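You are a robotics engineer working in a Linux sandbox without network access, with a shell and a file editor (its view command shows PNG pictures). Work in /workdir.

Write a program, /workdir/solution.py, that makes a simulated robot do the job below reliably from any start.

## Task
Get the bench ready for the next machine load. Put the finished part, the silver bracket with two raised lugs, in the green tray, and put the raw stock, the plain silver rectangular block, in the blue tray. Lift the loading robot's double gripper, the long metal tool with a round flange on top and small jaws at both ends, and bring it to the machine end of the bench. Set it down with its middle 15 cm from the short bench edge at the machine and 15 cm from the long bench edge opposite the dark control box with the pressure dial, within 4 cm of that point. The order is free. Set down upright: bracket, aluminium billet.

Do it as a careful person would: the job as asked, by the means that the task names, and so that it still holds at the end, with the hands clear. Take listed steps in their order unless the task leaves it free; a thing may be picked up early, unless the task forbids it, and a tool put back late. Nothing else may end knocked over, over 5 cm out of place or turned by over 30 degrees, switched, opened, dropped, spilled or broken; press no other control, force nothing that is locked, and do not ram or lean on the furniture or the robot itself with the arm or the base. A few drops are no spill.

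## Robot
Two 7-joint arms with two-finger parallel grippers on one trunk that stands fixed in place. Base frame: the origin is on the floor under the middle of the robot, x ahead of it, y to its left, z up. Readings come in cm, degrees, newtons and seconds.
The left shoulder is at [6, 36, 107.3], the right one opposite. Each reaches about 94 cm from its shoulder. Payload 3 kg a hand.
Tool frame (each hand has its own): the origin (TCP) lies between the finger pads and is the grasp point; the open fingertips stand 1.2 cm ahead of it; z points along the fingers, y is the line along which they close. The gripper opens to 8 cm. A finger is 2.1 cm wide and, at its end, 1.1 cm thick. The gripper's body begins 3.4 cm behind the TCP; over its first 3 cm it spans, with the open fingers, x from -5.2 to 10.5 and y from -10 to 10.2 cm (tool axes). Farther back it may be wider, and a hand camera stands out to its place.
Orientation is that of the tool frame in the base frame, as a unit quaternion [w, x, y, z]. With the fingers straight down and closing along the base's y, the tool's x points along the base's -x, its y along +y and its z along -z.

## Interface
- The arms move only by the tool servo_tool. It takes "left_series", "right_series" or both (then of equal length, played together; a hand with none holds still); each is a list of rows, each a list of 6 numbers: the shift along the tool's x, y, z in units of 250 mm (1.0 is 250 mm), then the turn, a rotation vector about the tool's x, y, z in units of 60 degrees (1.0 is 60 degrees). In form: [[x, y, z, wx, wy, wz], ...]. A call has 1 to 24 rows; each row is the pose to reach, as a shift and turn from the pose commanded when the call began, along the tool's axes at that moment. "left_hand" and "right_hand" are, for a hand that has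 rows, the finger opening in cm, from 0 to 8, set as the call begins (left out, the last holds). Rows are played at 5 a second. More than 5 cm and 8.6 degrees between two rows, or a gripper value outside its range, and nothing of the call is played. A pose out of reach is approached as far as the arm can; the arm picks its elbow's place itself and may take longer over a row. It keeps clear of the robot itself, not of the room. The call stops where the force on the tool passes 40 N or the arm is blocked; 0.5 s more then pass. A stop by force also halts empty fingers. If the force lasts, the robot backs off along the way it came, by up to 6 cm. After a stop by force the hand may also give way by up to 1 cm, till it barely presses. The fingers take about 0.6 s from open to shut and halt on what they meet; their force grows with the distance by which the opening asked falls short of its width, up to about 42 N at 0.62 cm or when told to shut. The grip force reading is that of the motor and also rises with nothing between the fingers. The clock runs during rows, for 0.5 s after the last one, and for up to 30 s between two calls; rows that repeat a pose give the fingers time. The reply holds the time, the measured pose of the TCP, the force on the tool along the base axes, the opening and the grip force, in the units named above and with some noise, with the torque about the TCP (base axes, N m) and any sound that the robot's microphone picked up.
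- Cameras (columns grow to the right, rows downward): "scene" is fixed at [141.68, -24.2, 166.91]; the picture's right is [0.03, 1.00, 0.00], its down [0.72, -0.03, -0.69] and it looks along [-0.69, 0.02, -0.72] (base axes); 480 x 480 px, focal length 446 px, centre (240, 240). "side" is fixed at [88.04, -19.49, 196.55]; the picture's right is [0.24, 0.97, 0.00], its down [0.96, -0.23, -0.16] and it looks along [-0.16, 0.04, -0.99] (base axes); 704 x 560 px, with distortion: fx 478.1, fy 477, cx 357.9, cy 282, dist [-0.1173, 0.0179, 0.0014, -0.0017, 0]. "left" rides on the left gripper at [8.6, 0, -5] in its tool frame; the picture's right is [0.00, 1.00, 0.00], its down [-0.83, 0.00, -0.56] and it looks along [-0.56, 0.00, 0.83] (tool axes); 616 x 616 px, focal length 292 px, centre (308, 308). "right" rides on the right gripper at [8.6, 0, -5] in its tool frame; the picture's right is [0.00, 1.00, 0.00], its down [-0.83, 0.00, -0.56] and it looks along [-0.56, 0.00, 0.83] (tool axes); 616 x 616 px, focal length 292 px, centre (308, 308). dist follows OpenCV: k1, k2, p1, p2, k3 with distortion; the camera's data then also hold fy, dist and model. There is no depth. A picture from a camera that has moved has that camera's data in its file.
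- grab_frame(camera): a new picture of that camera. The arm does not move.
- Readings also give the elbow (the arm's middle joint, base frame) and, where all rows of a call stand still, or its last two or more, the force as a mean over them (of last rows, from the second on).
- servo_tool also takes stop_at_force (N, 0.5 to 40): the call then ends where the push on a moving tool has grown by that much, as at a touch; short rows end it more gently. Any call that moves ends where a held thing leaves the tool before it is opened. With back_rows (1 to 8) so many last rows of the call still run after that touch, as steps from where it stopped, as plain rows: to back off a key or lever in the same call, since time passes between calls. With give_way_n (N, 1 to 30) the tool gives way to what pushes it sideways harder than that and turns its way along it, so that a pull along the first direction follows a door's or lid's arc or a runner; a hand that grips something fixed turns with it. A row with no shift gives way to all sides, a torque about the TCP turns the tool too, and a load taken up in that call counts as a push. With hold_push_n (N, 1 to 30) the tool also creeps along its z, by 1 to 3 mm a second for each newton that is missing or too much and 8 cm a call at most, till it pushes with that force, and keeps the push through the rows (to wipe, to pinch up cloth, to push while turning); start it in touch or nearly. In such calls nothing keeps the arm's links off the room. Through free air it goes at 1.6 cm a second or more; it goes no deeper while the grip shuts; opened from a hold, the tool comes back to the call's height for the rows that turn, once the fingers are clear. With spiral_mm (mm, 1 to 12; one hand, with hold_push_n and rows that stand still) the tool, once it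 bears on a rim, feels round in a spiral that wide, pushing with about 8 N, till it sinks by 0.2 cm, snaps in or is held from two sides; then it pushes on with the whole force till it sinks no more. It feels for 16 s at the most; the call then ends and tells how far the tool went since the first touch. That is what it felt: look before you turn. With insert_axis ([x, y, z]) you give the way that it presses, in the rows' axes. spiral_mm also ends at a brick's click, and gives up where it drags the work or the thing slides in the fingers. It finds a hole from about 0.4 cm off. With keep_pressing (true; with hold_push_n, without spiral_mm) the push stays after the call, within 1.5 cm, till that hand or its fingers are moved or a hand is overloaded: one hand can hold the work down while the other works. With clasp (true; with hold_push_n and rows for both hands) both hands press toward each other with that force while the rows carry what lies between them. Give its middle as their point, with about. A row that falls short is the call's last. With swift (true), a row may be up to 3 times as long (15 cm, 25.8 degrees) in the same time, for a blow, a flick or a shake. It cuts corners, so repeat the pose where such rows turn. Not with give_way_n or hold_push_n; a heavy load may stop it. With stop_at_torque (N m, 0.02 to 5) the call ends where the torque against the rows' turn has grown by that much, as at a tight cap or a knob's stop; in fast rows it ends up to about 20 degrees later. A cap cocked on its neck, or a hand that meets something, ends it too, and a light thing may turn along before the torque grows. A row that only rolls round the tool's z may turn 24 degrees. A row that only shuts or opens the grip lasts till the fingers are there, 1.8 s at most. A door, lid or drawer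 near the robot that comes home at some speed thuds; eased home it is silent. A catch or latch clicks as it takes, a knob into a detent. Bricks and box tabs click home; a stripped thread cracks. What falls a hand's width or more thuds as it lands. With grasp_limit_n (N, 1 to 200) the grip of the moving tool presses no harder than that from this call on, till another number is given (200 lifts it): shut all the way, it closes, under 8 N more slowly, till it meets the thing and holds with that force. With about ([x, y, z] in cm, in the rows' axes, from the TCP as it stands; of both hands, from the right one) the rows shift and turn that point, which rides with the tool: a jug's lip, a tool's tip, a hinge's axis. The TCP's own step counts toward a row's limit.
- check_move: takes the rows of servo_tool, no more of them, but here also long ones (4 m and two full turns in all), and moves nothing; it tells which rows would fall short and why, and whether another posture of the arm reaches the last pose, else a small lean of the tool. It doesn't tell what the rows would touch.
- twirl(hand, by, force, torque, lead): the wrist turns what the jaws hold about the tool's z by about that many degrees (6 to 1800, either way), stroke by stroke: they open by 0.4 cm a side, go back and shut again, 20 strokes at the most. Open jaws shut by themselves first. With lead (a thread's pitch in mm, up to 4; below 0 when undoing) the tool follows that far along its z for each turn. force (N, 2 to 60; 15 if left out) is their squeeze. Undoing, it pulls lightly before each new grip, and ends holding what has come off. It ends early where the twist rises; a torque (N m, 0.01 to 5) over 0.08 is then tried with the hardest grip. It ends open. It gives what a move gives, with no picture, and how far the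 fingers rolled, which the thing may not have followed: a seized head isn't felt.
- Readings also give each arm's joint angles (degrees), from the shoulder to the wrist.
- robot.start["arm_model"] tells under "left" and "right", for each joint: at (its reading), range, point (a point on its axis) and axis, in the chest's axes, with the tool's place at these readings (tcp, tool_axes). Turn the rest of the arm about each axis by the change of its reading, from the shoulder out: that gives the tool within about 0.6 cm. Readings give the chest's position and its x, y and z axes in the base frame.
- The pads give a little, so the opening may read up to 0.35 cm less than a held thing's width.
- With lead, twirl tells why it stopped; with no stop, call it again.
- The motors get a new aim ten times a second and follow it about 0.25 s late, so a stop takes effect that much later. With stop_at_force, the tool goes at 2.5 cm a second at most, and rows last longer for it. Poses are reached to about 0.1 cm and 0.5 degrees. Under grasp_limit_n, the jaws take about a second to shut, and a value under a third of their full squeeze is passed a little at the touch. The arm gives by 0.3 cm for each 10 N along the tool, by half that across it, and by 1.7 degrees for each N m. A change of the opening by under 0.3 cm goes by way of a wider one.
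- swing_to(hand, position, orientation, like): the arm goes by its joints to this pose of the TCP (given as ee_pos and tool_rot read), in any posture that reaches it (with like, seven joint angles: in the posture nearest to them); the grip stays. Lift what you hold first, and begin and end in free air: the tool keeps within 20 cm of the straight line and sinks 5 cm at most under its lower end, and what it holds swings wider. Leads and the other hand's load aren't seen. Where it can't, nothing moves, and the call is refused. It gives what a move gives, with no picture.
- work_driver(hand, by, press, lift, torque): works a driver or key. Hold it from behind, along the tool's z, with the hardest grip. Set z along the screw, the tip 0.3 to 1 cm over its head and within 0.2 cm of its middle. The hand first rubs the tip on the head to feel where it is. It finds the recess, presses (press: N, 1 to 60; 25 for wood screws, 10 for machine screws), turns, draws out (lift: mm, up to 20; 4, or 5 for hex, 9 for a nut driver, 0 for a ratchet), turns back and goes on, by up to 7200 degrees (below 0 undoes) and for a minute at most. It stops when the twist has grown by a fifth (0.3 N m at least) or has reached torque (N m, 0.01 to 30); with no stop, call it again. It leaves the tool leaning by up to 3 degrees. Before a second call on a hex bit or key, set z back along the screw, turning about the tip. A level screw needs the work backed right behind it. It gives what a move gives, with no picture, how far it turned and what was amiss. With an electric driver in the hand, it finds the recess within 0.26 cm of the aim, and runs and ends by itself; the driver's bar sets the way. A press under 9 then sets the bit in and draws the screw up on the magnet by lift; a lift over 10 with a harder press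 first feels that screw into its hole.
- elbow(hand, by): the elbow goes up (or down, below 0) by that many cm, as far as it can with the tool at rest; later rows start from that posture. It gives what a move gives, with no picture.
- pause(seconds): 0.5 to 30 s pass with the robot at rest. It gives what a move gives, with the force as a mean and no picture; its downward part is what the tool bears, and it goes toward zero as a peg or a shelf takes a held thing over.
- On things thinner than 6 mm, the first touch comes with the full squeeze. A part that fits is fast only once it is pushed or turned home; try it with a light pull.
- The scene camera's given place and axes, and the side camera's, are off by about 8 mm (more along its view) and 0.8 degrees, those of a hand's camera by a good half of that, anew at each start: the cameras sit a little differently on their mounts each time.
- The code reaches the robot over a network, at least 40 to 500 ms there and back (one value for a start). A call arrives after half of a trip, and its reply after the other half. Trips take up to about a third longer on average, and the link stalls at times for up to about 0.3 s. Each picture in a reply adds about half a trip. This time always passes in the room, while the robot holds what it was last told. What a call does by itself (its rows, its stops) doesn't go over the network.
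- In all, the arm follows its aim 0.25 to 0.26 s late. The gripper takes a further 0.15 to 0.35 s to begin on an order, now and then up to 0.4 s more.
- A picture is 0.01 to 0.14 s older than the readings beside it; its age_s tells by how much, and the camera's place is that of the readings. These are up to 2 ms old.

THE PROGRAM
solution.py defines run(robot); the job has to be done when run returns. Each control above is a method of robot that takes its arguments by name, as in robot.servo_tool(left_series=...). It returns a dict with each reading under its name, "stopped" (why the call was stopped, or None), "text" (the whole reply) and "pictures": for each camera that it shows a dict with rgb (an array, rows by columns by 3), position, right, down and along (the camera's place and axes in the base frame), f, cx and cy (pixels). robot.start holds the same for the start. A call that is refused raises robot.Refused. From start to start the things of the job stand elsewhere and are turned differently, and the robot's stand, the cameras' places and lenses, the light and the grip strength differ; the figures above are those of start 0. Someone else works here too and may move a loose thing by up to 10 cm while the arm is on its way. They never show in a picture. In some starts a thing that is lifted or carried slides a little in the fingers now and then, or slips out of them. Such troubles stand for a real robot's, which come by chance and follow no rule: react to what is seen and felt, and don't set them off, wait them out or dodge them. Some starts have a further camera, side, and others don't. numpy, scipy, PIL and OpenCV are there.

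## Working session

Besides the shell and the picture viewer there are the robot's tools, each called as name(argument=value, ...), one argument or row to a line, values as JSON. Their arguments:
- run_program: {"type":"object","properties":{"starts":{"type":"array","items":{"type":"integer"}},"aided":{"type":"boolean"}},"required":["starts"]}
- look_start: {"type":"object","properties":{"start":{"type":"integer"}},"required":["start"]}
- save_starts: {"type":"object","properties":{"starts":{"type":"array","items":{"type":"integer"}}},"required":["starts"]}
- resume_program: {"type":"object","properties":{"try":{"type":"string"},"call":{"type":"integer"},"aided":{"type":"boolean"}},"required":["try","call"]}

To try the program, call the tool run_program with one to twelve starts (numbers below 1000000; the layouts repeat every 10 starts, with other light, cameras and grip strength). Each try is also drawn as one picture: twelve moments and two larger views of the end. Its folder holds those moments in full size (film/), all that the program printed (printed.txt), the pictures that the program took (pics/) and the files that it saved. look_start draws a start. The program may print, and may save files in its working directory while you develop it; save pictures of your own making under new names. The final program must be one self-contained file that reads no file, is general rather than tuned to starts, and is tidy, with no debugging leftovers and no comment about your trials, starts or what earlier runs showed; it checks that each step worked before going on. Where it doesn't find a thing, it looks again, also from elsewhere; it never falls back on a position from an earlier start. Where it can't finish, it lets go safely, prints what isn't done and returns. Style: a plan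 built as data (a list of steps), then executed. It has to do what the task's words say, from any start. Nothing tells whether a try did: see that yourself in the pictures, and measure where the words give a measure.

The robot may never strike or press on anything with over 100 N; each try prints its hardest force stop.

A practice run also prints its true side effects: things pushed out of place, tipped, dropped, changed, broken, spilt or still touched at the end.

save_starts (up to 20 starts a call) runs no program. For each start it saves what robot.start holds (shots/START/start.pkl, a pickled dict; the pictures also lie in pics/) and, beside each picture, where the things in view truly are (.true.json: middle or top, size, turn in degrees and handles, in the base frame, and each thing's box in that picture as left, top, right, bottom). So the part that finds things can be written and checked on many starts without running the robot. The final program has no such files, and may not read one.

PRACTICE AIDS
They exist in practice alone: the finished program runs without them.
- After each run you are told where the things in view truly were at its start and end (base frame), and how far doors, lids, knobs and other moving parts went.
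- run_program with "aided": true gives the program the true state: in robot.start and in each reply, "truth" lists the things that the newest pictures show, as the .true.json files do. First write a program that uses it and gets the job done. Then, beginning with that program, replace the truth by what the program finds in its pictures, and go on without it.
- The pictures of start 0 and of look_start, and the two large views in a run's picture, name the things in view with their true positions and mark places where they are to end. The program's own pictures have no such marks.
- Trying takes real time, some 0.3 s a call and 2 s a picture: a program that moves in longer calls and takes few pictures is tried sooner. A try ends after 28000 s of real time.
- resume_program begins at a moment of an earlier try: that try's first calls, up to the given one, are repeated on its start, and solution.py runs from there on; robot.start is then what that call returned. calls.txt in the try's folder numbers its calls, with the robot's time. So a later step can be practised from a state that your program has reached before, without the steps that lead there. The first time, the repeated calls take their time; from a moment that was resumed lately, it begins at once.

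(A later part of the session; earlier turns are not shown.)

run_program(
  starts=[53,54,55,56,57,58,59,60,61,62],
)

```text
start 53: the program ran to its end; ended at 293 s after 111 calls; force stops 0; side effects: none; picture: runs/016_start53/film.png
truly, at the start (base frame, cm): clamped bracket middle [57.8, 6.4, 86.8], turned 45.0 degrees; out tray top [90.0, -17.0, 85.4], turned 180.0 degrees; aluminium billet middle [75.6, -3.7, 87.0], turned 164.0 degrees; tray top [92.7, -45.6, 85.4], turned 13.0 degrees; double gripper middle [72.3, -24.6, 87.3], turned -86.0 degrees; loading bench top top [89.0, -5.0, 85.0], turned -180.0 degrees; second gripper left jaw middle [73.0, -34.2, 86.3], slid to 0.0 (shut 0.0, open 0.5); second gripper right jaw middle [75.9, -33.9, 86.3], slid to 0.0 (shut 0.0, open 0.5); chip brush middle [85.5, 6.2, 85.8], turned -90.0 degrees; first gripper left jaw middle [71.5, -15.1, 86.3], slid to 0.0 (shut 0.0, open 0.5); first gripper right jaw middle [74.4, -14.8, 86.3], slid to 0.0 (shut 0.0, open 0.5); sponge middle [92.5, 13.0, 86.6]
truly, at the end (base frame, cm): clamped bracket middle [88.9, -16.9, 87.2], turned 91.0 degrees; out tray top [90.0, -17.0, 85.4], turned -180.0 degrees; aluminium billet middle [90.7, -45.9, 87.4], turned 172.0 degrees; tray top [92.7, -45.6, 85.4], turned 13.0 degrees; double gripper middle [66.4, -60.6, 87.3], turned -86.0 degrees; loading bench top top [89.0, -5.0, 85.0], turned -180.0 degrees; first gripper left jaw middle [65.7, -51.1, 86.3], slid to 0.0 (shut 0.0, open 0.5); first gripper right jaw middle [68.6, -50.9, 86.3], slid to 0.0 (shut 0.0, open 0.5)
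truly, parts that move: second gripper left jaw slides from 0 (shut) to 5 (open) mm: 0 at the start, 0 to 0 on the way, 0 at the end; second gripper right jaw slides from 0 (shut) to 5 (open) mm: 0 at the start, 0 to 0 on the way, 0 at the end; first gripper left jaw slides from 0 (shut) to 5 (open) mm: 0 at the start, 0 to 0 on the way, 0 at the end; first gripper right jaw slides from 0 (shut) to 5 (open) mm: 0 at the start, 0 to 0 on the way, 0 at the end; gauge lift lever turns from 0 (shut) to 55 (open) degrees: -0 at the start, -0 to -0 on the way, -0 at the end; load tilt button slides from 0 (shut) to 4 (open) mm: -0 at the start, -0 to -0 on the way, -0 at the end; gauge plunger slides from 0 (shut) to 25 (open) mm: -0 at the start, -0 to -0 on the way, -0 at the end; level button slides from 0 (shut) to 4 (open) mm: -0 at the start, -0 to -0 on the way, -0 at the end
done: look over the bench
done: bring the double gripper to its place
billet: it is not where it was; looking again
done: bring the billet to its place
done: bring the bracket to its place
done: see the double gripper at its place
done: see the billet at its place
done: see the bracket at its place
done: take the hands clear

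start 54: the program ran to its end; ended at 279 s after 108 calls; force stops 0; side effects: none; picture: runs/016_start54/film.png
truly, at the start (base frame, cm): clamped bracket middle [62.7, 4.2, 86.8], turned 8.0 degrees; out tray top [86.3, -26.4, 85.4], turned -103.0 degrees; aluminium billet middle [68.4, -23.1, 87.0], turned -17.0 degrees; tray top [87.2, -54.4, 85.4], turned 91.0 degrees; double gripper middle [57.5, -18.2, 87.3], turned -105.0 degrees; loading bench top top [84.0, -5.0, 85.0], turned -180.0 degrees; first gripper right jaw middle [62.8, -9.7, 86.3], slid to 0.0 (shut 0.0, open 0.5); first gripper left jaw middle [60.0, -9.0, 86.3], slid to 0.0 (shut 0.0, open 0.5); chip brush middle [80.5, 6.2, 85.8], turned -90.0 degrees; sponge middle [87.5, 13.0, 86.6]; second gripper left jaw middle [55.0, -27.5, 86.3], slid to 0.0 (shut 0.0, open 0.5); second gripper right jaw middle [57.8, -28.2, 86.3], slid to 0.0 (shut 0.0, open 0.5); cleaning cloth middle [85.3, 30.3, 85.1]; gauge lift lever middle [104.5, -5.8, 104.2], turned to -0.0 degrees (shut 0.0, open 55.0); rubber stamp middle [99.0, 20.0, 88.9], turned -90.0 degrees; finished parts tray middle [86.3, -26.4, 86.2], turned -103.0 degrees
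truly, at the end (base frame, cm): clamped bracket middle [83.2, -26.8, 87.2], turned 11.0 degrees; out tray top [86.3, -26.4, 85.4], turned -103.0 degrees; aluminium billet middle [85.3, -54.5, 87.4], turned -17.0 degrees; tray top [87.2, -54.4, 85.4], turned 92.0 degrees; double gripper middle [61.7, -60.4, 87.3], turned -105.0 degrees; loading bench top top [84.0, -5.0, 85.0], turned -180.0 degrees; first gripper left jaw middle [64.2, -51.1, 86.3], slid to 0.0 (shut 0.0, open 0.5); first gripper right jaw middle [67.0, -51.9, 86.3], slid to 0.0 (shut 0.0, open 0.5); second gripper left jaw middle [59.2, -69.6, 86.3], slid to 0.0 (shut 0.0, open 0.5)
truly, parts that move: first gripper right jaw slides from 0 (shut) to 5 (open) mm: 0 at the start, 0 to 0 on the way, 0 at the end; first gripper left jaw slides from 0 (shut) to 5 (open) mm: 0 at the start, 0 to 0 on the way, 0 at the end; second gripper left jaw slides from 0 (shut) to 5 (open) mm: 0 at the start, 0 to 0 on the way, 0 at the end; second gripper right jaw slides from 0 (shut) to 5 (open) mm: 0 at the start, 0 to 0 on the way, 0 at the end; gauge lift lever turns from 0 (shut) to 55 (open) degrees: -0 at the start, -0 to -0 on the way, -0 at the end; load tilt button slides from 0 (shut) to 4 (open) mm: -0 at the start, -0 to -0 on the way, -0 at the end; air valve turns from 0 (shut) to 90 (open) degrees: 90 at the start, 90 to 90 on the way, 90 at the end; level button slides from 0 (shut) to 4 (open) mm: -0 at the start, -0 to -0 on the way, -0 at the end
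done: look over the bench
done: bring the double gripper to its place
done: bring the billet to its place
bracket: it is not where it was; looking again
done: bring the bracket to its place
done: see the double gripper at its place
done: see the billet at its place
done: see the bracket at its place
done: take the hands clear

start 55: the program ran to its end; ended at 276 s after 97 calls; force stops 0; side effects: none; picture: runs/016_start55/film.png
truly, at the start (base frame, cm): clamped bracket middle [54.5, 17.0, 86.8], turned 139.0 degrees; out tray top [85.0, -22.0, 85.4], turned 180.0 degrees; aluminium billet middle [51.4, -12.8, 87.0], turned -50.0 degrees; tray top [88.8, -46.3, 85.4], turned -165.0 degrees; double gripper middle [60.8, -31.6, 87.3], turned -38.0 degrees; loading bench top top [84.0, -10.0, 85.0], turned -180.0 degrees; second gripper left jaw middle [68.3, -37.6, 86.3], slid to 0.0 (shut 0.0, open 0.5); first gripper left jaw middle [53.3, -25.7, 86.3], slid to 0.0 (shut 0.0, open 0.5); second gripper right jaw middle [70.1, -35.3, 86.3], slid to 0.0 (shut 0.0, open 0.5); first gripper right jaw middle [55.1, -23.4, 86.3], slid to 0.0 (shut 0.0, open 0.5); chip brush middle [80.5, 1.2, 85.8], turned -90.0 degrees
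truly, at the end (base frame, cm): clamped bracket middle [82.9, -24.1, 87.2], turned 155.0 degrees; out tray top [85.0, -22.0, 85.4], turned -180.0 degrees; aluminium billet middle [86.4, -43.8, 87.4], turned -50.0 degrees; tray top [88.8, -46.2, 85.4], turned -165.0 degrees; double gripper middle [62.0, -66.7, 87.3], turned -38.0 degrees; loading bench top top [84.0, -10.0, 85.0], turned -180.0 degrees; first gripper right jaw middle [56.3, -58.5, 86.3], slid to 0.0 (shut 0.0, open 0.5); first gripper left jaw middle [54.5, -60.8, 86.3], slid to 0.0 (shut 0.0, open 0.5)
truly, parts that move: second gripper left jaw slides from 0 (shut) to 5 (open) mm: 0 at the start, 0 to 0 on the way, 0 at the end; first gripper left jaw slides from 0 (shut) to 5 (open) mm: 0 at the start, 0 to 0 on the way, 0 at the end; second gripper right jaw slides from 0 (shut) to 5 (open) mm: 0 at the start, 0 to 0 on the way, 0 at the end; first gripper right jaw slides from 0 (shut) to 5 (open) mm: 0 at the start, 0 to 0 on the way, 0 at the end; gauge lift lever turns from 0 (shut) to 55 (open) degrees: -0 at the start, -0 to -0 on the way, -0 at the end; spray bottle trigger turns from 0 (shut) to 20 (open) degrees: -0 at the start, -0 to -0 on the way, -0 at the end; load tilt button slides from 0 (shut) to 4 (open) mm: -0 at the start, -0 to -0 on the way, -0 at the end; air valve turns from 0 (shut) to 90 (open) degrees: 90 at the start, 90 to 90 on the way, 90 at the end
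done: look over the bench
done: bring the double gripper to its place
done: bring the billet to its place
done: bring the bracket to its place
done: see the double gripper at its place
done: see the billet at its place
done: see the bracket at its place
done: take the hands clear

start 56: the program ran to its end; ended at 269 s after 102 calls; force stops 0; side effects: none; picture: runs/016_start56/film.png
truly, at the start (base frame, cm): clamped bracket middle [58.5, 28.6, 86.8], turned -68.0 degrees; out tray top [93.2, -17.4, 85.4], turned 107.0 degrees; aluminium billet middle [66.3, 23.0, 87.0], turned -5.0 degrees; tray top [87.2, -49.7, 85.4], turned -121.0 degrees; double gripper middle [65.6, -8.2, 87.3], turned -123.0 degrees; loading bench top top [84.0, 0.0, 85.0], turned -180.0 degrees; first gripper left jaw middle [70.7, -0.1, 86.3], slid to 0.0 (shut 0.0, open 0.5); chip brush middle [80.5, 11.2, 85.8], turned -90.0 degrees; first gripper right jaw middle [73.2, -1.7, 86.3], slid to 0.0 (shut 0.0, open 0.5); second gripper right jaw middle [62.9, -17.9, 86.3], slid to 0.0 (shut 0.0, open 0.5); second gripper left jaw middle [60.4, -16.3, 86.3], slid to 0.0 (shut 0.0, open 0.5); sponge middle [87.5, 18.0, 86.6]; cleaning cloth middle [85.3, 35.3, 85.1]; rubber stamp middle [99.0, 25.0, 88.9], turned -90.0 degrees
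truly, at the end (base frame, cm): clamped bracket middle [91.5, -18.0, 87.2], turned -68.0 degrees; out tray top [93.2, -17.4, 85.4], turned 107.0 degrees; aluminium billet middle [87.2, -49.7, 87.4], turned -5.0 degrees; tray top [87.2, -49.7, 85.4], turned -121.0 degrees; double gripper middle [61.9, -54.8, 87.3], turned -123.0 degrees; loading bench top top [84.0, 0.0, 85.0], turned -180.0 degrees; second gripper left jaw middle [56.7, -62.8, 86.3], slid to 0.0 (shut 0.0, open 0.5); first gripper left jaw middle [67.0, -46.7, 86.3], slid to 0.0 (shut 0.0, open 0.5); second gripper right jaw middle [59.1, -64.4, 86.3], slid to 0.0 (shut 0.0, open 0.5); first gripper right jaw middle [69.5, -48.3, 86.3], slid to 0.0 (shut 0.0, open 0.5)
truly, parts that move: first gripper left jaw slides from 0 (shut) to 5 (open) mm: 0 at the start, 0 to 0 on the way, 0 at the end; first gripper right jaw slides from 0 (shut) to 5 (open) mm: 0 at the start, 0 to 0 on the way, 0 at the end; second gripper right jaw slides from 0 (shut) to 5 (open) mm: 0 at the start, 0 to 0 on the way, 0 at the end; second gripper left jaw slides from 0 (shut) to 5 (open) mm: 0 at the start, 0 to 0 on the way, 0 at the end; gauge lift lever turns from 0 (shut) to 55 (open) degrees: -0 at the start, -0 to -0 on the way, -0 at the end; gauge plunger slides from 0 (shut) to 25 (open) mm: -0 at the start, -0 to -0 on the way, -0 at the end; air valve turns from 0 (shut) to 90 (open) degrees: 90 at the start, 90 to 90 on the way, 90 at the end; load tilt button slides from 0 (shut) to 4 (open) mm: -0 at the start, -0 to -0 on the way, -0 at the end
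done: look over the bench
done: bring the double gripper to its place
done: bring the billet to its place
done: bring the bracket to its place
done: see the double gripper at its place
done: see the billet at its place
done: see the bracket at its place
done: take the hands clear

start 57: the program ran to its end; ended at 261 s after 98 calls; force stops 0; side effects: none; picture: runs/016_start57/film.png
truly, at the start (base frame, cm): clamped bracket middle [52.7, 3.3, 86.8], turned 74.0 degrees; out tray top [85.0, -17.0, 85.4], turned 180.0 degrees; aluminium billet middle [66.2, 7.9, 87.0], turned -6.0 degrees; tray top [96.0, -40.9, 85.4], turned 174.0 degrees; double gripper middle [59.8, -19.3, 87.3], turned -24.0 degrees; loading bench top top [84.0, -5.0, 85.0], turned -180.0 degrees; first gripper left jaw middle [51.0, -15.5, 86.3], slid to 0.0 (shut 0.0, open 0.5); second gripper left jaw middle [68.6, -23.2, 86.3], slid to 0.0 (shut 0.0, open 0.5); first gripper right jaw middle [52.2, -12.8, 86.3], slid to 0.0 (shut 0.0, open 0.5); second gripper right jaw middle [69.8, -20.5, 86.3], slid to 0.0 (shut 0.0, open 0.5); chip brush middle [80.5, 6.2, 85.8], turned -90.0 degrees; sponge middle [87.5, 13.0, 86.6]
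truly, at the end (base frame, cm): clamped bracket middle [85.0, -16.9, 87.2], turned 74.0 degrees; out tray top [85.0, -17.0, 85.4], turned 180.0 degrees; aluminium billet middle [94.0, -41.8, 87.4], turned -6.0 degrees; tray top [96.0, -40.9, 85.4], turned 174.0 degrees; double gripper middle [62.4, -62.0, 87.3], turned -24.0 degrees; loading bench top top [84.0, -5.0, 85.0], turned -180.0 degrees; first gripper right jaw middle [54.8, -55.5, 86.3], slid to 0.0 (shut 0.0, open 0.5); first gripper left jaw middle [53.7, -58.2, 86.3], slid to 0.0 (shut 0.0, open 0.5)
truly, parts that move: first gripper left jaw slides from 0 (shut) to 5 (open) mm: 0 at the start, 0 to 0 on the way, 0 at the end; second gripper left jaw slides from 0 (shut) to 5 (open) mm: 0 at the start, 0 to 0 on the way, 0 at the end; first gripper right jaw slides from 0 (shut) to 5 (open) mm: 0 at the start, 0 to 0 on the way, 0 at the end; second gripper right jaw slides from 0 (shut) to 5 (open) mm: 0 at the start, 0 to 0 on the way, 0 at the end; gauge lift lever turns from 0 (shut) to 55 (open) degrees: -0 at the start, -0 to -0 on the way, -0 at the end; spray bottle trigger turns from 0 (shut) to 20 (open) degrees: -0 at the start, -0 to -0 on the way, -0 at the end; gauge plunger slides from 0 (shut) to 25 (open) mm: -0 at the start, -0 to -0 on the way, -0 at the end; air valve turns from 0 (shut) to 90 (open) degrees: 90 at the start, 90 to 90 on the way, 90 at the end
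done: look over the bench
done: bring the double gripper to its place
done: bring the billet to its place
done: bring the bracket to its place
done: see the double gripper at its place
done: see the billet at its place
done: see the bracket at its place
done: take the hands clear

start 58: the program ran to its end; ended at 404 s after 170 calls; force stops 0; side effects: none; picture: runs/016_start58/film.png
truly, at the start (base frame, cm): clamped bracket middle [61.9, 32.8, 86.8], turned 2.0 degrees; out tray top [80.6, -21.0, 85.4], turned -11.0 degrees; aluminium billet middle [52.6, 17.8, 87.0], turned -168.0 degrees; tray top [99.1, -51.9, 85.4], turned 10.0 degrees; double gripper middle [57.4, -0.5, 87.3], turned -149.0 degrees; loading bench top top [84.0, 0.0, 85.0], turned -180.0 degrees; first gripper left jaw middle [65.6, 4.5, 86.3], slid to 0.0 (shut 0.0, open 0.5); first gripper right jaw middle [67.1, 2.0, 86.3], slid to 0.0 (shut 0.0, open 0.5); chip brush middle [80.5, 11.2, 85.8], turned -90.0 degrees; second gripper right jaw middle [50.6, -7.9, 86.3], slid to 0.0 (shut 0.0, open 0.5); sponge middle [87.5, 18.0, 86.6]; second gripper left jaw middle [49.1, -5.4, 86.3], slid to 0.0 (shut 0.0, open 0.5); finished parts tray middle [80.6, -21.0, 86.2], turned -11.0 degrees; cleaning cloth middle [85.3, 35.3, 85.1]; gauge lift lever middle [104.5, -0.8, 104.2], turned to -0.0 degrees (shut 0.0, open 55.0); rubber stamp middle [99.0, 25.0, 88.9], turned -90.0 degrees
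truly, at the end (base frame, cm): clamped bracket middle [78.6, -14.4, 87.2], turned -104.0 degrees; out tray top [80.6, -21.0, 85.4], turned -11.0 degrees; aluminium billet middle [94.6, -48.5, 87.4], turned 177.0 degrees; tray top [99.1, -51.9, 85.4], turned 10.0 degrees; double gripper middle [62.4, -54.2, 87.3], turned -155.0 degrees; loading bench top top [84.0, 0.0, 85.0], turned -180.0 degrees; second gripper left jaw middle [53.7, -58.3, 86.3], slid to 0.0 (shut 0.0, open 0.5); second gripper right jaw middle [54.9, -60.9, 86.3], slid to 0.0 (shut 0.0, open 0.5); first gripper left jaw middle [71.1, -50.2, 86.3], slid to 0.0 (shut 0.0, open 0.5); first gripper right jaw middle [72.3, -52.8, 86.3], slid to 0.0 (shut 0.0, open 0.5)
truly, parts that move: first gripper left jaw slides from 0 (shut) to 5 (open) mm: 0 at the start, 0 to 0 on the way, 0 at the end; first gripper right jaw slides from 0 (shut) to 5 (open) mm: 0 at the start, 0 to 0 on the way, 0 at the end; second gripper right jaw slides from 0 (shut) to 5 (open) mm: 0 at the start, 0 to 0 on the way, 0 at the end; second gripper left jaw slides from 0 (shut) to 5 (open) mm: 0 at the start, 0 to 0 on the way, 0 at the end; gauge lift lever turns from 0 (shut) to 55 (open) degrees: -0 at the start, -0 to -0 on the way, -0 at the end; gauge plunger slides from 0 (shut) to 25 (open) mm: -0 at the start, -0 to -0 on the way, -0 at the end; level button slides from 0 (shut) to 4 (open) mm: -0 at the start, -0 to -0 on the way, -0 at the end; load tilt button slides from 0 (shut) to 4 (open) mm: -0 at the start, -0 to -0 on the way, -0 at the end
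done: look over the bench
double gripper: stopped in row 13 (right hand): the held thing left the tool; the commanded pose is now the measured one; looking again
double gripper: stopped in row 7 (right hand): the held thing left the tool; the commanded pose is now the measured one; looking again
double gripper: stopped in row 10 (right hand): the held thing left the tool; the commanded pose is now the measured one; looking again
double gripper: stopped in row 14 (right hand): the held thing left the tool; the commanded pose is now the measured one; looking again
done: bring the double gripper to its place
done: bring the billet to its place
done: bring the bracket to its place
done: see the double gripper at its place
done: see the billet at its place
done: see the bracket at its place
done: take the hands clear

start 59: the program ran to its end; ended at 294 s after 110 calls; force stops 0; side effects: billet tipped; picture: runs/016_start59/film.png
truly, at the start (base frame, cm): clamped bracket middle [63.1, 25.4, 86.8], turned -169.0 degrees; out tray top [85.0, -12.0, 85.4], turned 180.0 degrees; aluminium billet middle [70.9, -16.5, 87.0], turned 98.0 degrees; tray top [95.8, -51.2, 85.4], turned -56.0 degrees; double gripper middle [63.3, -30.3, 87.3], turned -133.0 degrees; loading bench top top [84.0, 0.0, 85.0], turned -180.0 degrees; second gripper left jaw middle [56.9, -37.4, 86.3], slid to 0.0 (shut 0.0, open 0.5); second gripper right jaw middle [59.0, -39.3, 86.3], slid to 0.0 (shut 0.0, open 0.5); first gripper left jaw middle [69.8, -23.3, 86.3], slid to 0.0 (shut 0.0, open 0.5); first gripper right jaw middle [71.9, -25.2, 86.3], slid to 0.0 (shut 0.0, open 0.5); chip brush middle [80.5, 11.2, 85.8], turned -90.0 degrees; finished parts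 tray middle [85.0, -12.0, 86.2], turned 180.0 degrees
truly, at the end (base frame, cm): clamped bracket middle [83.0, -14.2, 87.2], turned 177.0 degrees; out tray top [85.0, -12.0, 85.4], turned -180.0 degrees; aluminium billet middle [90.1, -52.6, 86.5], turned 141.0 degrees; tray top [95.6, -51.3, 85.4], turned -56.0 degrees; double gripper middle [62.0, -54.5, 87.3], turned -132.0 degrees; loading bench top top [84.0, 0.0, 85.0], turned -180.0 degrees; second gripper left jaw middle [55.6, -61.6, 86.3], slid to 0.0 (shut 0.0, open 0.5); second gripper right jaw middle [57.7, -63.6, 86.3], slid to 0.0 (shut 0.0, open 0.5); first gripper left jaw middle [68.4, -47.4, 86.3], slid to 0.0 (shut 0.0, open 0.5); first gripper right jaw middle [70.6, -49.3, 86.3], slid to 0.0 (shut 0.0, open 0.5)
truly, parts that move: second gripper left jaw slides from 0 (shut) to 5 (open) mm: 0 at the start, 0 to 0 on the way, 0 at the end; second gripper right jaw slides from 0 (shut) to 5 (open) mm: 0 at the start, 0 to 0 on the way, 0 at the end; first gripper left jaw slides from 0 (shut) to 5 (open) mm: 0 at the start, 0 to 0 on the way, 0 at the end; first gripper right jaw slides from 0 (shut) to 5 (open) mm: 0 at the start, 0 to 0 on the way, 0 at the end; gauge lift lever turns from 0 (shut) to 55 (open) degrees: -0 at the start, -0 to -0 on the way, -0 at the end; gauge plunger slides from 0 (shut) to 25 (open) mm: -0 at the start, -0 to -0 on the way, -0 at the end; air valve turns from 0 (shut) to 90 (open) degrees: 90 at the start, 90 to 90 on the way, 90 at the end; load tilt button slides from 0 (shut) to 4 (open) mm: -0 at the start, -0 to -0 on the way, -0 at the end
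done: look over the bench
done: bring the double gripper to its place
billet: stopped in row 17 (right hand): the held thing left the tool; the commanded pose is now the measured one; looking again
billet: stopped in row 19 (right hand): the held thing left the tool; the commanded pose is now the measured one; looking again
billet: no way to move it was found
NOT DONE: bring the billet to its place
done: bring the bracket to its place
done: see the double gripper at its place
billet: no way to move it was found
NOT DONE: see the billet at its place
done: see the bracket at its place
done: take the hands clear

start 60: the program ran to its end; ended at 272 s after 98 calls; force stops 0; side effects: none; picture: runs/016_start60/film.png
truly, at the start (base frame, cm): clamped bracket middle [62.6, 8.9, 86.8], turned -99.0 degrees; out tray top [79.7, -15.4, 85.4], turned -87.0 degrees; aluminium billet middle [68.7, 15.9, 87.0], turned 56.0 degrees; tray top [91.4, -53.8, 85.4], turned -110.0 degrees; double gripper middle [59.0, -28.5, 87.3], turned -109.0 degrees; loading bench top top [84.0, -5.0, 85.0], turned -180.0 degrees; second gripper left jaw middle [55.9, -37.6, 86.3], slid to 0.0 (shut 0.0, open 0.5); second gripper right jaw middle [58.6, -38.5, 86.3], slid to 0.0 (shut 0.0, open 0.5); first gripper left jaw middle [62.2, -19.5, 86.3], slid to 0.0 (shut 0.0, open 0.5); first gripper right jaw middle [64.9, -20.4, 86.3], slid to 0.0 (shut 0.0, open 0.5); finished parts tray middle [79.7, -15.4, 86.2], turned -87.0 degrees; spray bottle middle [83.0, 60.5, 98.5], turned -180.0 degrees
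truly, at the end (base frame, cm): clamped bracket middle [79.8, -15.3, 87.2], turned -99.0 degrees; out tray top [79.7, -15.4, 85.4], turned -87.0 degrees; aluminium billet middle [86.5, -55.1, 87.4], turned -18.0 degrees; tray top [91.4, -53.8, 85.4], turned -111.0 degrees; double gripper middle [61.6, -60.0, 87.3], turned -109.0 degrees; loading bench top top [84.0, -5.0, 85.0], turned -180.0 degrees; first gripper left jaw middle [64.8, -51.0, 86.3], slid to 0.0 (shut 0.0, open 0.5); first gripper right jaw middle [67.5, -51.9, 86.3], slid to 0.0 (shut 0.0, open 0.5); second gripper left jaw middle [58.5, -69.1, 86.3], slid to 0.0 (shut 0.0, open 0.5); second gripper right jaw middle [61.2, -70.0, 86.3], slid to 0.0 (shut 0.0, open 0.5)
truly, parts that move: second gripper left jaw slides from 0 (shut) to 5 (open) mm: 0 at the start, 0 to 0 on the way, 0 at the end; second gripper right jaw slides from 0 (shut) to 5 (open) mm: 0 at the start, 0 to 0 on the way, 0 at the end; first gripper left jaw slides from 0 (shut) to 5 (open) mm: 0 at the start, 0 to 0 on the way, 0 at the end; first gripper right jaw slides from 0 (shut) to 5 (open) mm: 0 at the start, 0 to 0 on the way, 0 at the end; gauge lift lever turns from 0 (shut) to 55 (open) degrees: -0 at the start, -0 to -0 on the way, -0 at the end; gauge plunger slides from 0 (shut) to 25 (open) mm: -0 at the start, -0 to -0 on the way, -0 at the end; air valve turns from 0 (shut) to 90 (open) degrees: 90 at the start, 90 to 90 on the way, 90 at the end; load tilt button slides from 0 (shut) to 4 (open) mm: -0 at the start, -0 to -0 on the way, -0 at the end
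done: look over the bench
done: bring the double gripper to its place
done: bring the billet to its place
done: bring the bracket to its place
done: see the double gripper at its place
done: see the billet at its place
done: see the bracket at its place
done: take the hands clear

start 61: the program ran to its end; ended at 279 s after 107 calls; force stops 0; side effects: none; picture: runs/016_start61/film.png
truly, at the start (base frame, cm): clamped bracket middle [66.6, 18.1, 86.8], turned 84.0 degrees; out tray top [85.0, -12.0, 85.4], turned 180.0 degrees; aluminium billet middle [58.1, -2.7, 87.0], turned -46.0 degrees; tray top [84.7, -52.2, 85.4], turned 164.0 degrees; double gripper middle [64.3, -17.7, 87.3], turned -84.0 degrees; loading bench top top [84.0, 0.0, 85.0], turned 180.0 degrees; second gripper left jaw middle [65.3, -27.2, 86.3], slid to 0.0 (shut 0.0, open 0.5); second gripper right jaw middle [68.2, -26.9, 86.3], slid to 0.0 (shut 0.0, open 0.5); blank parts tray middle [84.7, -52.2, 86.2], turned 164.0 degrees; first gripper left jaw middle [63.2, -8.2, 86.3], slid to 0.0 (shut 0.0, open 0.5); first gripper right jaw middle [66.1, -7.8, 86.3], slid to 0.0 (shut 0.0, open 0.5)
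truly, at the end (base frame, cm): clamped bracket middle [85.1, -12.2, 87.2], turned 85.0 degrees; out tray top [85.0, -12.0, 85.4], turned 180.0 degrees; aluminium billet middle [84.7, -52.3, 87.4], turned -45.0 degrees; tray top [84.7, -52.2, 85.4], turned 164.0 degrees; double gripper middle [61.5, -55.9, 87.3], turned -84.0 degrees; loading bench top top [84.0, 0.0, 85.0], turned 180.0 degrees; first gripper left jaw middle [60.4, -46.3, 86.3], slid to 0.0 (shut 0.0, open 0.5); first gripper right jaw middle [63.3, -46.0, 86.3], slid to 0.0 (shut 0.0, open 0.5); second gripper left jaw middle [62.5, -65.4, 86.3], slid to 0.0 (shut 0.0, open 0.5); second gripper right jaw middle [65.4, -65.1, 86.3], slid to 0.0 (shut 0.0, open 0.5)
truly, parts that move: second gripper left jaw slides from 0 (shut) to 5 (open) mm: 0 at the start, 0 to 0 on the way, 0 at the end; second gripper right jaw slides from 0 (shut) to 5 (open) mm: 0 at the start, 0 to 0 on the way, 0 at the end; first gripper left jaw slides from 0 (shut) to 5 (open) mm: 0 at the start, 0 to 0 on the way, 0 at the end; first gripper right jaw slides from 0 (shut) to 5 (open) mm: 0 at the start, 0 to 0 on the way, 0 at the end; gauge lift lever turns from 0 (shut) to 55 (open) degrees: -0 at the start, -0 to -0 on the way, -0 at the end; gauge plunger slides from 0 (shut) to 25 (open) mm: -0 at the start, -0 to -0 on the way, -0 at the end; level button slides from 0 (shut) to 4 (open) mm: -0 at the start, -0 to -0 on the way, -0 at the end; load tilt button slides from 0 (shut) to 4 (open) mm: -0 at the start, -0 to -0 on the way, -0 at the end
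done: look over the bench
done: bring the double gripper to its place
billet: it is not where it was; looking again
done: bring the billet to its place
done: bring the bracket to its place
done: see the double gripper at its place
done: see the billet at its place
done: see the bracket at its place
done: take the hands clear

start 62: the program ran to its end; ended at 316 s after 130 calls; force stops 0; side effects: none; picture: runs/016_start62/film.png
truly, at the start (base frame, cm): clamped bracket middle [73.5, 0.0, 86.8], turned -134.0 degrees; out tray top [82.4, -17.1, 85.4], turned 102.0 degrees; aluminium billet middle [53.3, -7.7, 87.0], turned -9.0 degrees; tray top [91.9, -48.3, 85.4], turned -129.0 degrees; double gripper middle [56.2, -40.2, 87.3], turned -117.0 degrees; loading bench top top [84.0, -5.0, 85.0], turned -180.0 degrees; second gripper left jaw middle [51.9, -48.8, 86.3], slid to 0.0 (shut 0.0, open 0.5); second gripper right jaw middle [54.5, -50.1, 86.3], slid to 0.0 (shut 0.0, open 0.5); first gripper left jaw middle [60.5, -31.7, 86.3], slid to 0.0 (shut 0.0, open 0.5); first gripper right jaw middle [63.1, -33.0, 86.3], slid to 0.0 (shut 0.0, open 0.5); chip brush middle [80.5, 6.2, 85.8], turned -90.0 degrees; finished parts tray middle [82.4, -17.1, 86.2], turned 102.0 degrees; sponge middle [87.5, 13.0, 86.6]
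truly, at the end (base frame, cm): clamped bracket middle [81.4, -17.2, 87.2], turned -135.0 degrees; out tray top [82.4, -17.1, 85.4], turned 102.0 degrees; aluminium billet middle [89.7, -47.8, 87.4], turned -9.0 degrees; tray top [91.9, -48.3, 85.4], turned -129.0 degrees; double gripper middle [61.8, -60.0, 87.3], turned -119.0 degrees; loading bench top top [84.0, -5.0, 85.0], turned -180.0 degrees; first gripper left jaw middle [66.5, -51.7, 86.3], slid to 0.0 (shut 0.0, open 0.5); first gripper right jaw middle [69.0, -53.1, 86.3], slid to 0.0 (shut 0.0, open 0.5); second gripper left jaw middle [57.1, -68.4, 86.3], slid to 0.0 (shut 0.0, open 0.5); second gripper right jaw middle [59.7, -69.8, 86.3], slid to 0.0 (shut 0.0, open 0.5)
truly, parts that move: second gripper left jaw slides from 0 (shut) to 5 (open) mm: 0 at the start, 0 to 0 on the way, 0 at the end; second gripper right jaw slides from 0 (shut) to 5 (open) mm: 0 at the start, 0 to 0 on the way, 0 at the end; first gripper left jaw slides from 0 (shut) to 5 (open) mm: 0 at the start, 0 to 0 on the way, 0 at the end; first gripper right jaw slides from 0 (shut) to 5 (open) mm: 0 at the start, 0 to 0 on the way, 0 at the end; gauge lift lever turns from 0 (shut) to 55 (open) degrees: -0 at the start, -0 to -0 on the way, -0 at the end; load tilt button slides from 0 (shut) to 4 (open) mm: -0 at the start, -0 to -0 on the way, -0 at the end; level button slides from 0 (shut) to 4 (open) mm: -0 at the start, -0 to -0 on the way, -0 at the end; air valve turns from 0 (shut) to 90 (open) degrees: 90 at the start, 90 to 90 on the way, 90 at the end
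done: look over the bench
double gripper: stopped in row 15 (right hand): the held thing left the tool; the commanded pose is now the measured one; looking again
double gripper: stopped in row 7 (right hand): the held thing left the tool; the commanded pose is now the measured one; looking again
done: bring the double gripper to its place
done: bring the billet to its place
done: bring the bracket to its place
done: see the double gripper at its place
done: see the billet at its place
done: see the bracket at its place
done: take the hands clear
```

```bash
cd /workdir && ls runs | tail -15 && ls runs/016_*59* && cat runs/016_*59*/printed.txt && wc -l solution.py dev/p*.py
```

```text
015_start30
015_start33
015_start35
015_start39
015_start41
016_start53
016_start54
016_start55
016_start56
016_start57
016_start58
016_start59
016_start60
016_start61
016_start62
calls.txt
film
film.png
pics
printed.txt
solution.py
done: look over the bench
done: bring the double gripper to its place
billet: stopped in row 17 (right hand): the held thing left the tool; the commanded pose is now the measured one; looking again
billet: stopped in row 19 (right hand): the held thing left the tool; the commanded pose is now the measured one; looking again
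billet: no way to move it was found
NOT DONE: bring the billet to its place
done: bring the bracket to its place
done: see the double gripper at its place
billet: no way to move it was found
NOT DONE: see the billet at its place
done: see the bracket at its place
done: take the hands clear
  1390 solution.py
    64 dev/p1_geometry.py
   143 dev/p2_shapes.py
   343 dev/p3_vision.py
   187 dev/p4_arm.py
   265 dev/p5_plan.py
   388 dev/p6_job.py
  2780 total
```

```bash
cd /workdir && cat dev/p5_plan.py
```

```text
# ---------------------------------------------------------------- the bench and places on it

def underside(solids):
    """Points that fill the solids, close enough together to meet a tray's wall."""
    return np.vstack([np.stack(np.meshgrid(*[np.linspace(low, high, int((high - low) / 1.1) + 2)
                                             for low, high in solid.T]), -1).reshape(-1, 3)
                      for solid in solids])


class Terrain:
    """Heights over the bench: firm for the things that are known, guessed for all else on it."""

    CELL, CLUTTER_HEIGHT, MACHINE_HEIGHT = 0.5, 3.3, 100.0

    def __init__(self, corner, clutter, poses):
        self.corner, self.points = corner, workspace(self.CELL, corner.floor)
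        self.inward = corner.to_own(self.points)[..., :2]
        self.firm = np.zeros(clutter.shape, np.float32)
        for pose in sorted(poses, key=lambda pose: not pose.shape.colour):
            if pose.shape.colour:
                self.firm[self.under(pose, TRAY + [[-0.3], [0.3]])] = TRAY[1, 2]
                self.firm[self.under(pose, TRAY_INSIDE)] = TRAY_INSIDE[1, 2]
                continue
            for solid in pose.shape.solids:
                top = pose.to_base(corners(solid))[:, 2].max() - corner.floor
                self.firm = np.maximum(self.firm, np.float32(top) * self.under(pose, solid))
        self.firm[self.inward[..., 1] < -1] = self.MACHINE_HEIGHT
        unknown = clutter & (self.firm == 0) & (self.inward > 2).all(-1)
        self.guessed = np.float32(self.CLUTTER_HEIGHT) * unknown
        self.firm = cv2.dilate(self.firm, np.ones((3, 3)))

    def cells(self, points):
        index = np.round((points[..., :2] - self.points[0, 0, :2]) / self.CELL).astype(int)
        return tuple(np.moveaxis(index.clip(0, np.array(self.points.shape[:2]) - 1), -1, 0))

    def under(self, pose, solid):
        outline = np.transpose(self.cells(pose.to_base(corners(solid)))[::-1]).astype(np.int32)
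        return cv2.fillConvexPoly(np.zeros(self.points.shape[:2], np.uint8), cv2.convexHull(outline), 1) > 0

    def intrusion(self, points):
        """How deep the points reach into firm things, and into guessed ones."""
        at, heights = self.cells(points), points[:, 2] - self.corner.floor
        return (self.firm[at] - heights).max(), max((self.guessed[at] - heights).max(), 0)

    def cluttered(self, points):
        """The share of the points that lie over unknown things."""
        return (self.guessed[self.cells(points)] > 0).mean()

    def risk(self, hand):
        """A cost for looking from this hand pose: unknown things below it might be tall."""
        return hindrance(self, hand, 8) + 60 * self.cluttered(hand_points(hand, 8))

    def highest(self, points):
        return np.maximum(self.firm, self.guessed)[self.cells(points)].max() + self.corner.floor

    def clearance(self):
        """How far each cell is from any thing and from the bench's edges."""
        free = (self.firm == 0) & (self.guessed == 0) & (self.inward > 0).all(-1)
        return cv2.distanceTransform(np.pad(free[1:-1, 1:-1], 1).astype(np.uint8), cv2.DIST_L2, 5) * self.CELL


class InTray:
    """Upright in a tray, as far from its walls as the reach allows."""

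    def __init__(self, tray):
        self.tray = tray

    def margin(self, points):
        return (TRAY_INSIDE[1] - abs(self.tray.to_own(points)))[..., :2].min((-1, -2))

    def spots(self, hull):
        places = grid(np.arange(-7, 7.1), np.arange(-8, 8.1), TRAY_INSIDE[1, 2]).reshape(-1, 3)
        points = self.tray.to_base(places)
        margin = self.margin(points[:, None] + hull)
        costs = 1.5 * np.maximum(3.5 - margin, 0) ** 1.5 + 0.1 * np.linalg.norm(places[:, :2], axis=1)
        return points[margin > 0.6], costs[margin > 0.6]

    def holds(self, pose):
        return pose.upright and self.margin(pose.to_base(pose.shape.hull)) > -0.4


class AtPoint:
    """With its middle on a point of the bench."""

    def __init__(self, point):
        self.point = point

    def spots(self, hull):
        shifts = grid(*[(-1.0, 0.0, 1.0)] * 2).reshape(-1, 3)
        return self.point + shifts, 10 * np.linalg.norm(shifts, axis=1)

    def holds(self, pose):
        return pose.upright and np.linalg.norm(pose.xy - self.point[:2]) < 2.0


class OnFreeBench:
    """A roomy place on the way, well within the reach of the arm that goes on from there."""

    def __init__(self, terrain, start, shoulder):
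        points, room = terrain.points[::6, ::6], terrain.clearance()[::6, ::6]
        costs = (0.1 * np.linalg.norm(points[..., :2] - start, axis=-1) + 0.6 * np.maximum(11 - room, 0)
                 + 0.3 * np.maximum(np.linalg.norm(points[..., :2] - shoulder[:2], axis=-1) - 68, 0)
                 + 0.3 * np.maximum(30 - terrain.inward[::6, ::6, 1], 0))
        self.points, self.costs = points[room > 6], costs[room > 6]

    def spots(self, hull):
        return self.points, self.costs


# ---------------------------------------------------------------- planning one transfer

@dataclass(frozen=True)
class Grasp:
    arm: Arm
    thing: Pose
    hand: np.ndarray
    width: float
    opening: float
    cost: float

    @property
    def release(self):
        """The opening that lets go of the thing."""
        return min(self.width + 2.2, 8)

    @property
    def lookout(self):
        """Where the camera shows the thing well, on the way to the grasp."""
        back = 13 if self.thing.shape is DOUBLE_GRIPPER else 10
        return self.arm.drawn_in(self.hand - np.r_[back * tool_axes(*self.hand[3:])[:, 2], 0, 0], 0)

    def carried(self, points, hand):
        """Where points of the thing's own frame are when the hand is at this pose."""
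        swing = tool_axes(*hand[3:]) @ tool_axes(*self.hand[3:]).T
        return (self.thing.to_base(points) - self.hand[:3]) @ swing.T + hand[:3]

    def follows(self, thing):
        """The same grasp on the thing at a slightly different pose."""
        yaw = wrap(thing.yaw - self.thing.yaw)
        position = turn(2, yaw) @ (self.hand[:3] - self.thing.origin) + thing.origin
        return replace(self, thing=thing, hand=np.r_[position, self.hand[3] + yaw, self.hand[4]])


@dataclass(frozen=True)
class Transfer:
    grasp: Grasp
    hand: np.ndarray
    result: Pose
    cost: float

    def carry(self, terrain, start):
        """Waypoints from the hand's start to above the place, clear of all that is on the way."""
        grasp = self.grasp
        body = underside(grasp.thing.shape.solids) * (1.2, 1.2, 1)
        path = [start] + grasp.arm.route(start, raised(self.hand, start[2] - self.hand[2]))
        height = self.hand[2] + LIFT
        for a, b in zip(path, path[1:]):
            for hand in np.linspace(a, b, 8):
                for points in (grasp.carried(body, hand), hand_points(hand, grasp.width)):
                    top = min(terrain.highest(points), terrain.corner.floor + 6)
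                    height = max(height, hand[2] + top + 1.8 - points[:, 2].min())
        height = max(height, grasp.hand[2] + LIFT)
        return [raised(hand, height - hand[2]) for hand in path]


@lru_cache
def hand_body(gap):
    return np.vstack([underside(hand_solids(gap)), corners(WRIST)])


def hand_points(hand, gap):
    return hand_body(gap) @ tool_axes(*hand[3:]).T + hand[:3]


def hindrance(terrain, hand, gap):
    """A cost for a hand pose that is tight, infinite for one that meets something."""
    firm, guessed = terrain.intrusion(hand_points(hand, gap))
    return np.inf if firm > -0.2 else 4 * guessed + 4 * max(firm + 0.8, 0)


def cheapest(options, surcharge):
    """The option that costs least with its surcharge added, or None if that is infinite for all."""
    best = None
    for option in sorted(options, key=lambda option: option.cost)[:40]:
        least = best.cost if best else np.inf
        if option.cost < least and (cost := option.cost + surcharge(option)) < least:
            best = replace(option, cost=cost)
    return best


def grasps(arm, thing, terrain):
    """All ways in which this arm can take hold of the thing."""
    hull = thing.to_base(thing.shape.hull)
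    tilts = (0,) if thing.shape is DOUBLE_GRIPPER else (-25, -12, 0, 12, 22, 30, 36, 42)
    for grip, half_turns, tilt in itertools.product(thing.shape.grips, range(-2, 2), tilts):
        closing = thing.axes[:, grip.axis]
        if abs(closing[2]) > 0.45:
            continue
        yaw = heading(closing) + 90 + 180 * half_turns
        axes = tool_axes(yaw, tilt)
        aim = thing.to_base(grip.height * UP)
        tips = thing.floor + grip.tips if thing.upright else max(aim[2] - 1.0, thing.floor + 0.35)
        position = aim + 0.2 * axes[:, 2]
        position[2] = tips - 1.2 * axes[2, 2] + 1.05 * abs(axes[2, 0])
        position -= axes[:, 2] * max(((position - hull) @ axes[:, 2]).max() - 3.0, 0)
        cost = (grip.cost + 20 * abs(closing[2]) + 0.005 * abs(yaw - arm.hand[3])
                + 0.3 * max(arm.wrist_distance(position, yaw, tilt) - 66, 0))
        options = [Grasp(arm, thing, hand, grip.width, opening, cost + extra)
                   for hand, opening, extra in variants(np.r_[position, yaw, tilt], grip.width, hull)
                   if arm.reaches(hand[:3], *hand[3:])]
        if best := cheapest(options, lambda grasp: hindrance(terrain, grasp.hand, grasp.opening)):
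            yield best


def variants(hand, width, hull):
    """The grasp itself, and at a cost with a narrower opening, off centre, higher up or askew."""
    ahead = turn(2, hand[3])[:, 0]
    extent = (hull - hand[:3]) @ ahead
    openings = ((min(width + 3, 8), 0), (np.clip(width + 1.6, 2.8, 8), 2))
    asides = [0] + [aside for aside in (-1.4, 1.4) if extent.min() + 0.7 < aside < extent.max() - 0.7]
    rises = [0] + [rise for rise in (0.9,) if hand[2] + rise < hull[:, 2].max() + 0.3]
    for (opening, cost), aside, rise, skew in itertools.product(openings, asides, rises, (0, -15, 15)):
        yield (hand + np.r_[aside * ahead + rise * UP, skew, 0], opening,
               cost + 6 * abs(aside) + 9 * rise + abs(skew))


def transfer_to(target, grasp, terrain):
    """The best way to set the grasped thing down at the target, or None.

    A thing that has fallen is stood up, or else laid with its top toward the arm, ready for that.
    """
    arm, thing = grasp.arm, grasp.thing
    shape, options = thing.shape, []
    tilts = {grasp.hand[4]} | (set() if thing.upright else set(range(-36, 55, 6)))
    for turned, tilt in itertools.product(range(-210, 211, 15), tilts):
        hand = np.array([0, 0, 0, grasp.hand[3] + turned, tilt])
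        origin, ahead, above = grasp.carried(np.array([(0, 0, 0), (1, 0, 0), UP]), hand)
        lean = np.degrees(np.arccos(min((above - origin)[2], 1)))
        stands = lean < (32 if shape is BRACKET else 21)
        if not stands and tilt != grasp.hand[4]:
            continue
        stance, yaw = (0, heading(ahead - origin)) if stands else (thing.stance, thing.yaw + turned)
        hull = grasp.carried(shape.hull, hand)
        foot = np.r_[(hull.min(0) + hull.max(0))[:2] / 2, hull[:, 2].min()]
        points, costs = target.spots(hull - foot)
        costs = (costs + grasp.cost + 0.06 * abs(grasp.hand[4]) + 0.012 * abs(turned)
                 + np.maximum(arm.wrist_distance(points - foot, *hand[3:]) - 69, 0)
                 + (0.4 * lean if stands else 35 + 5 * unit(points - arm.shoulder) @ (above - origin)))
        within = np.flatnonzero(arm.reaches(points - foot, *hand[3:]))
        for k in within[np.argsort(costs[within])[:6]]:
            result = Pose(shape, *points[k, :2], yaw, points[k, 2], stance)
            options.append(Transfer(grasp, np.r_[points[k] - foot, hand[3:]], result, costs[k]))

    def tightness(transfer):
        firm, guessed = terrain.intrusion(grasp.carried(underside(shape.solids), transfer.hand))
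        return guessed + hindrance(terrain, transfer.hand, grasp.release) if firm < 0.1 else np.inf

    return cheapest(options, tightness)


def transfers(arms, thing, target, terrain):
    found = (transfer_to(target, grasp, terrain) for arm in arms for grasp in grasps(arm, thing, terrain))
    return sorted(filter(None, found), key=lambda transfer: transfer.cost)
```

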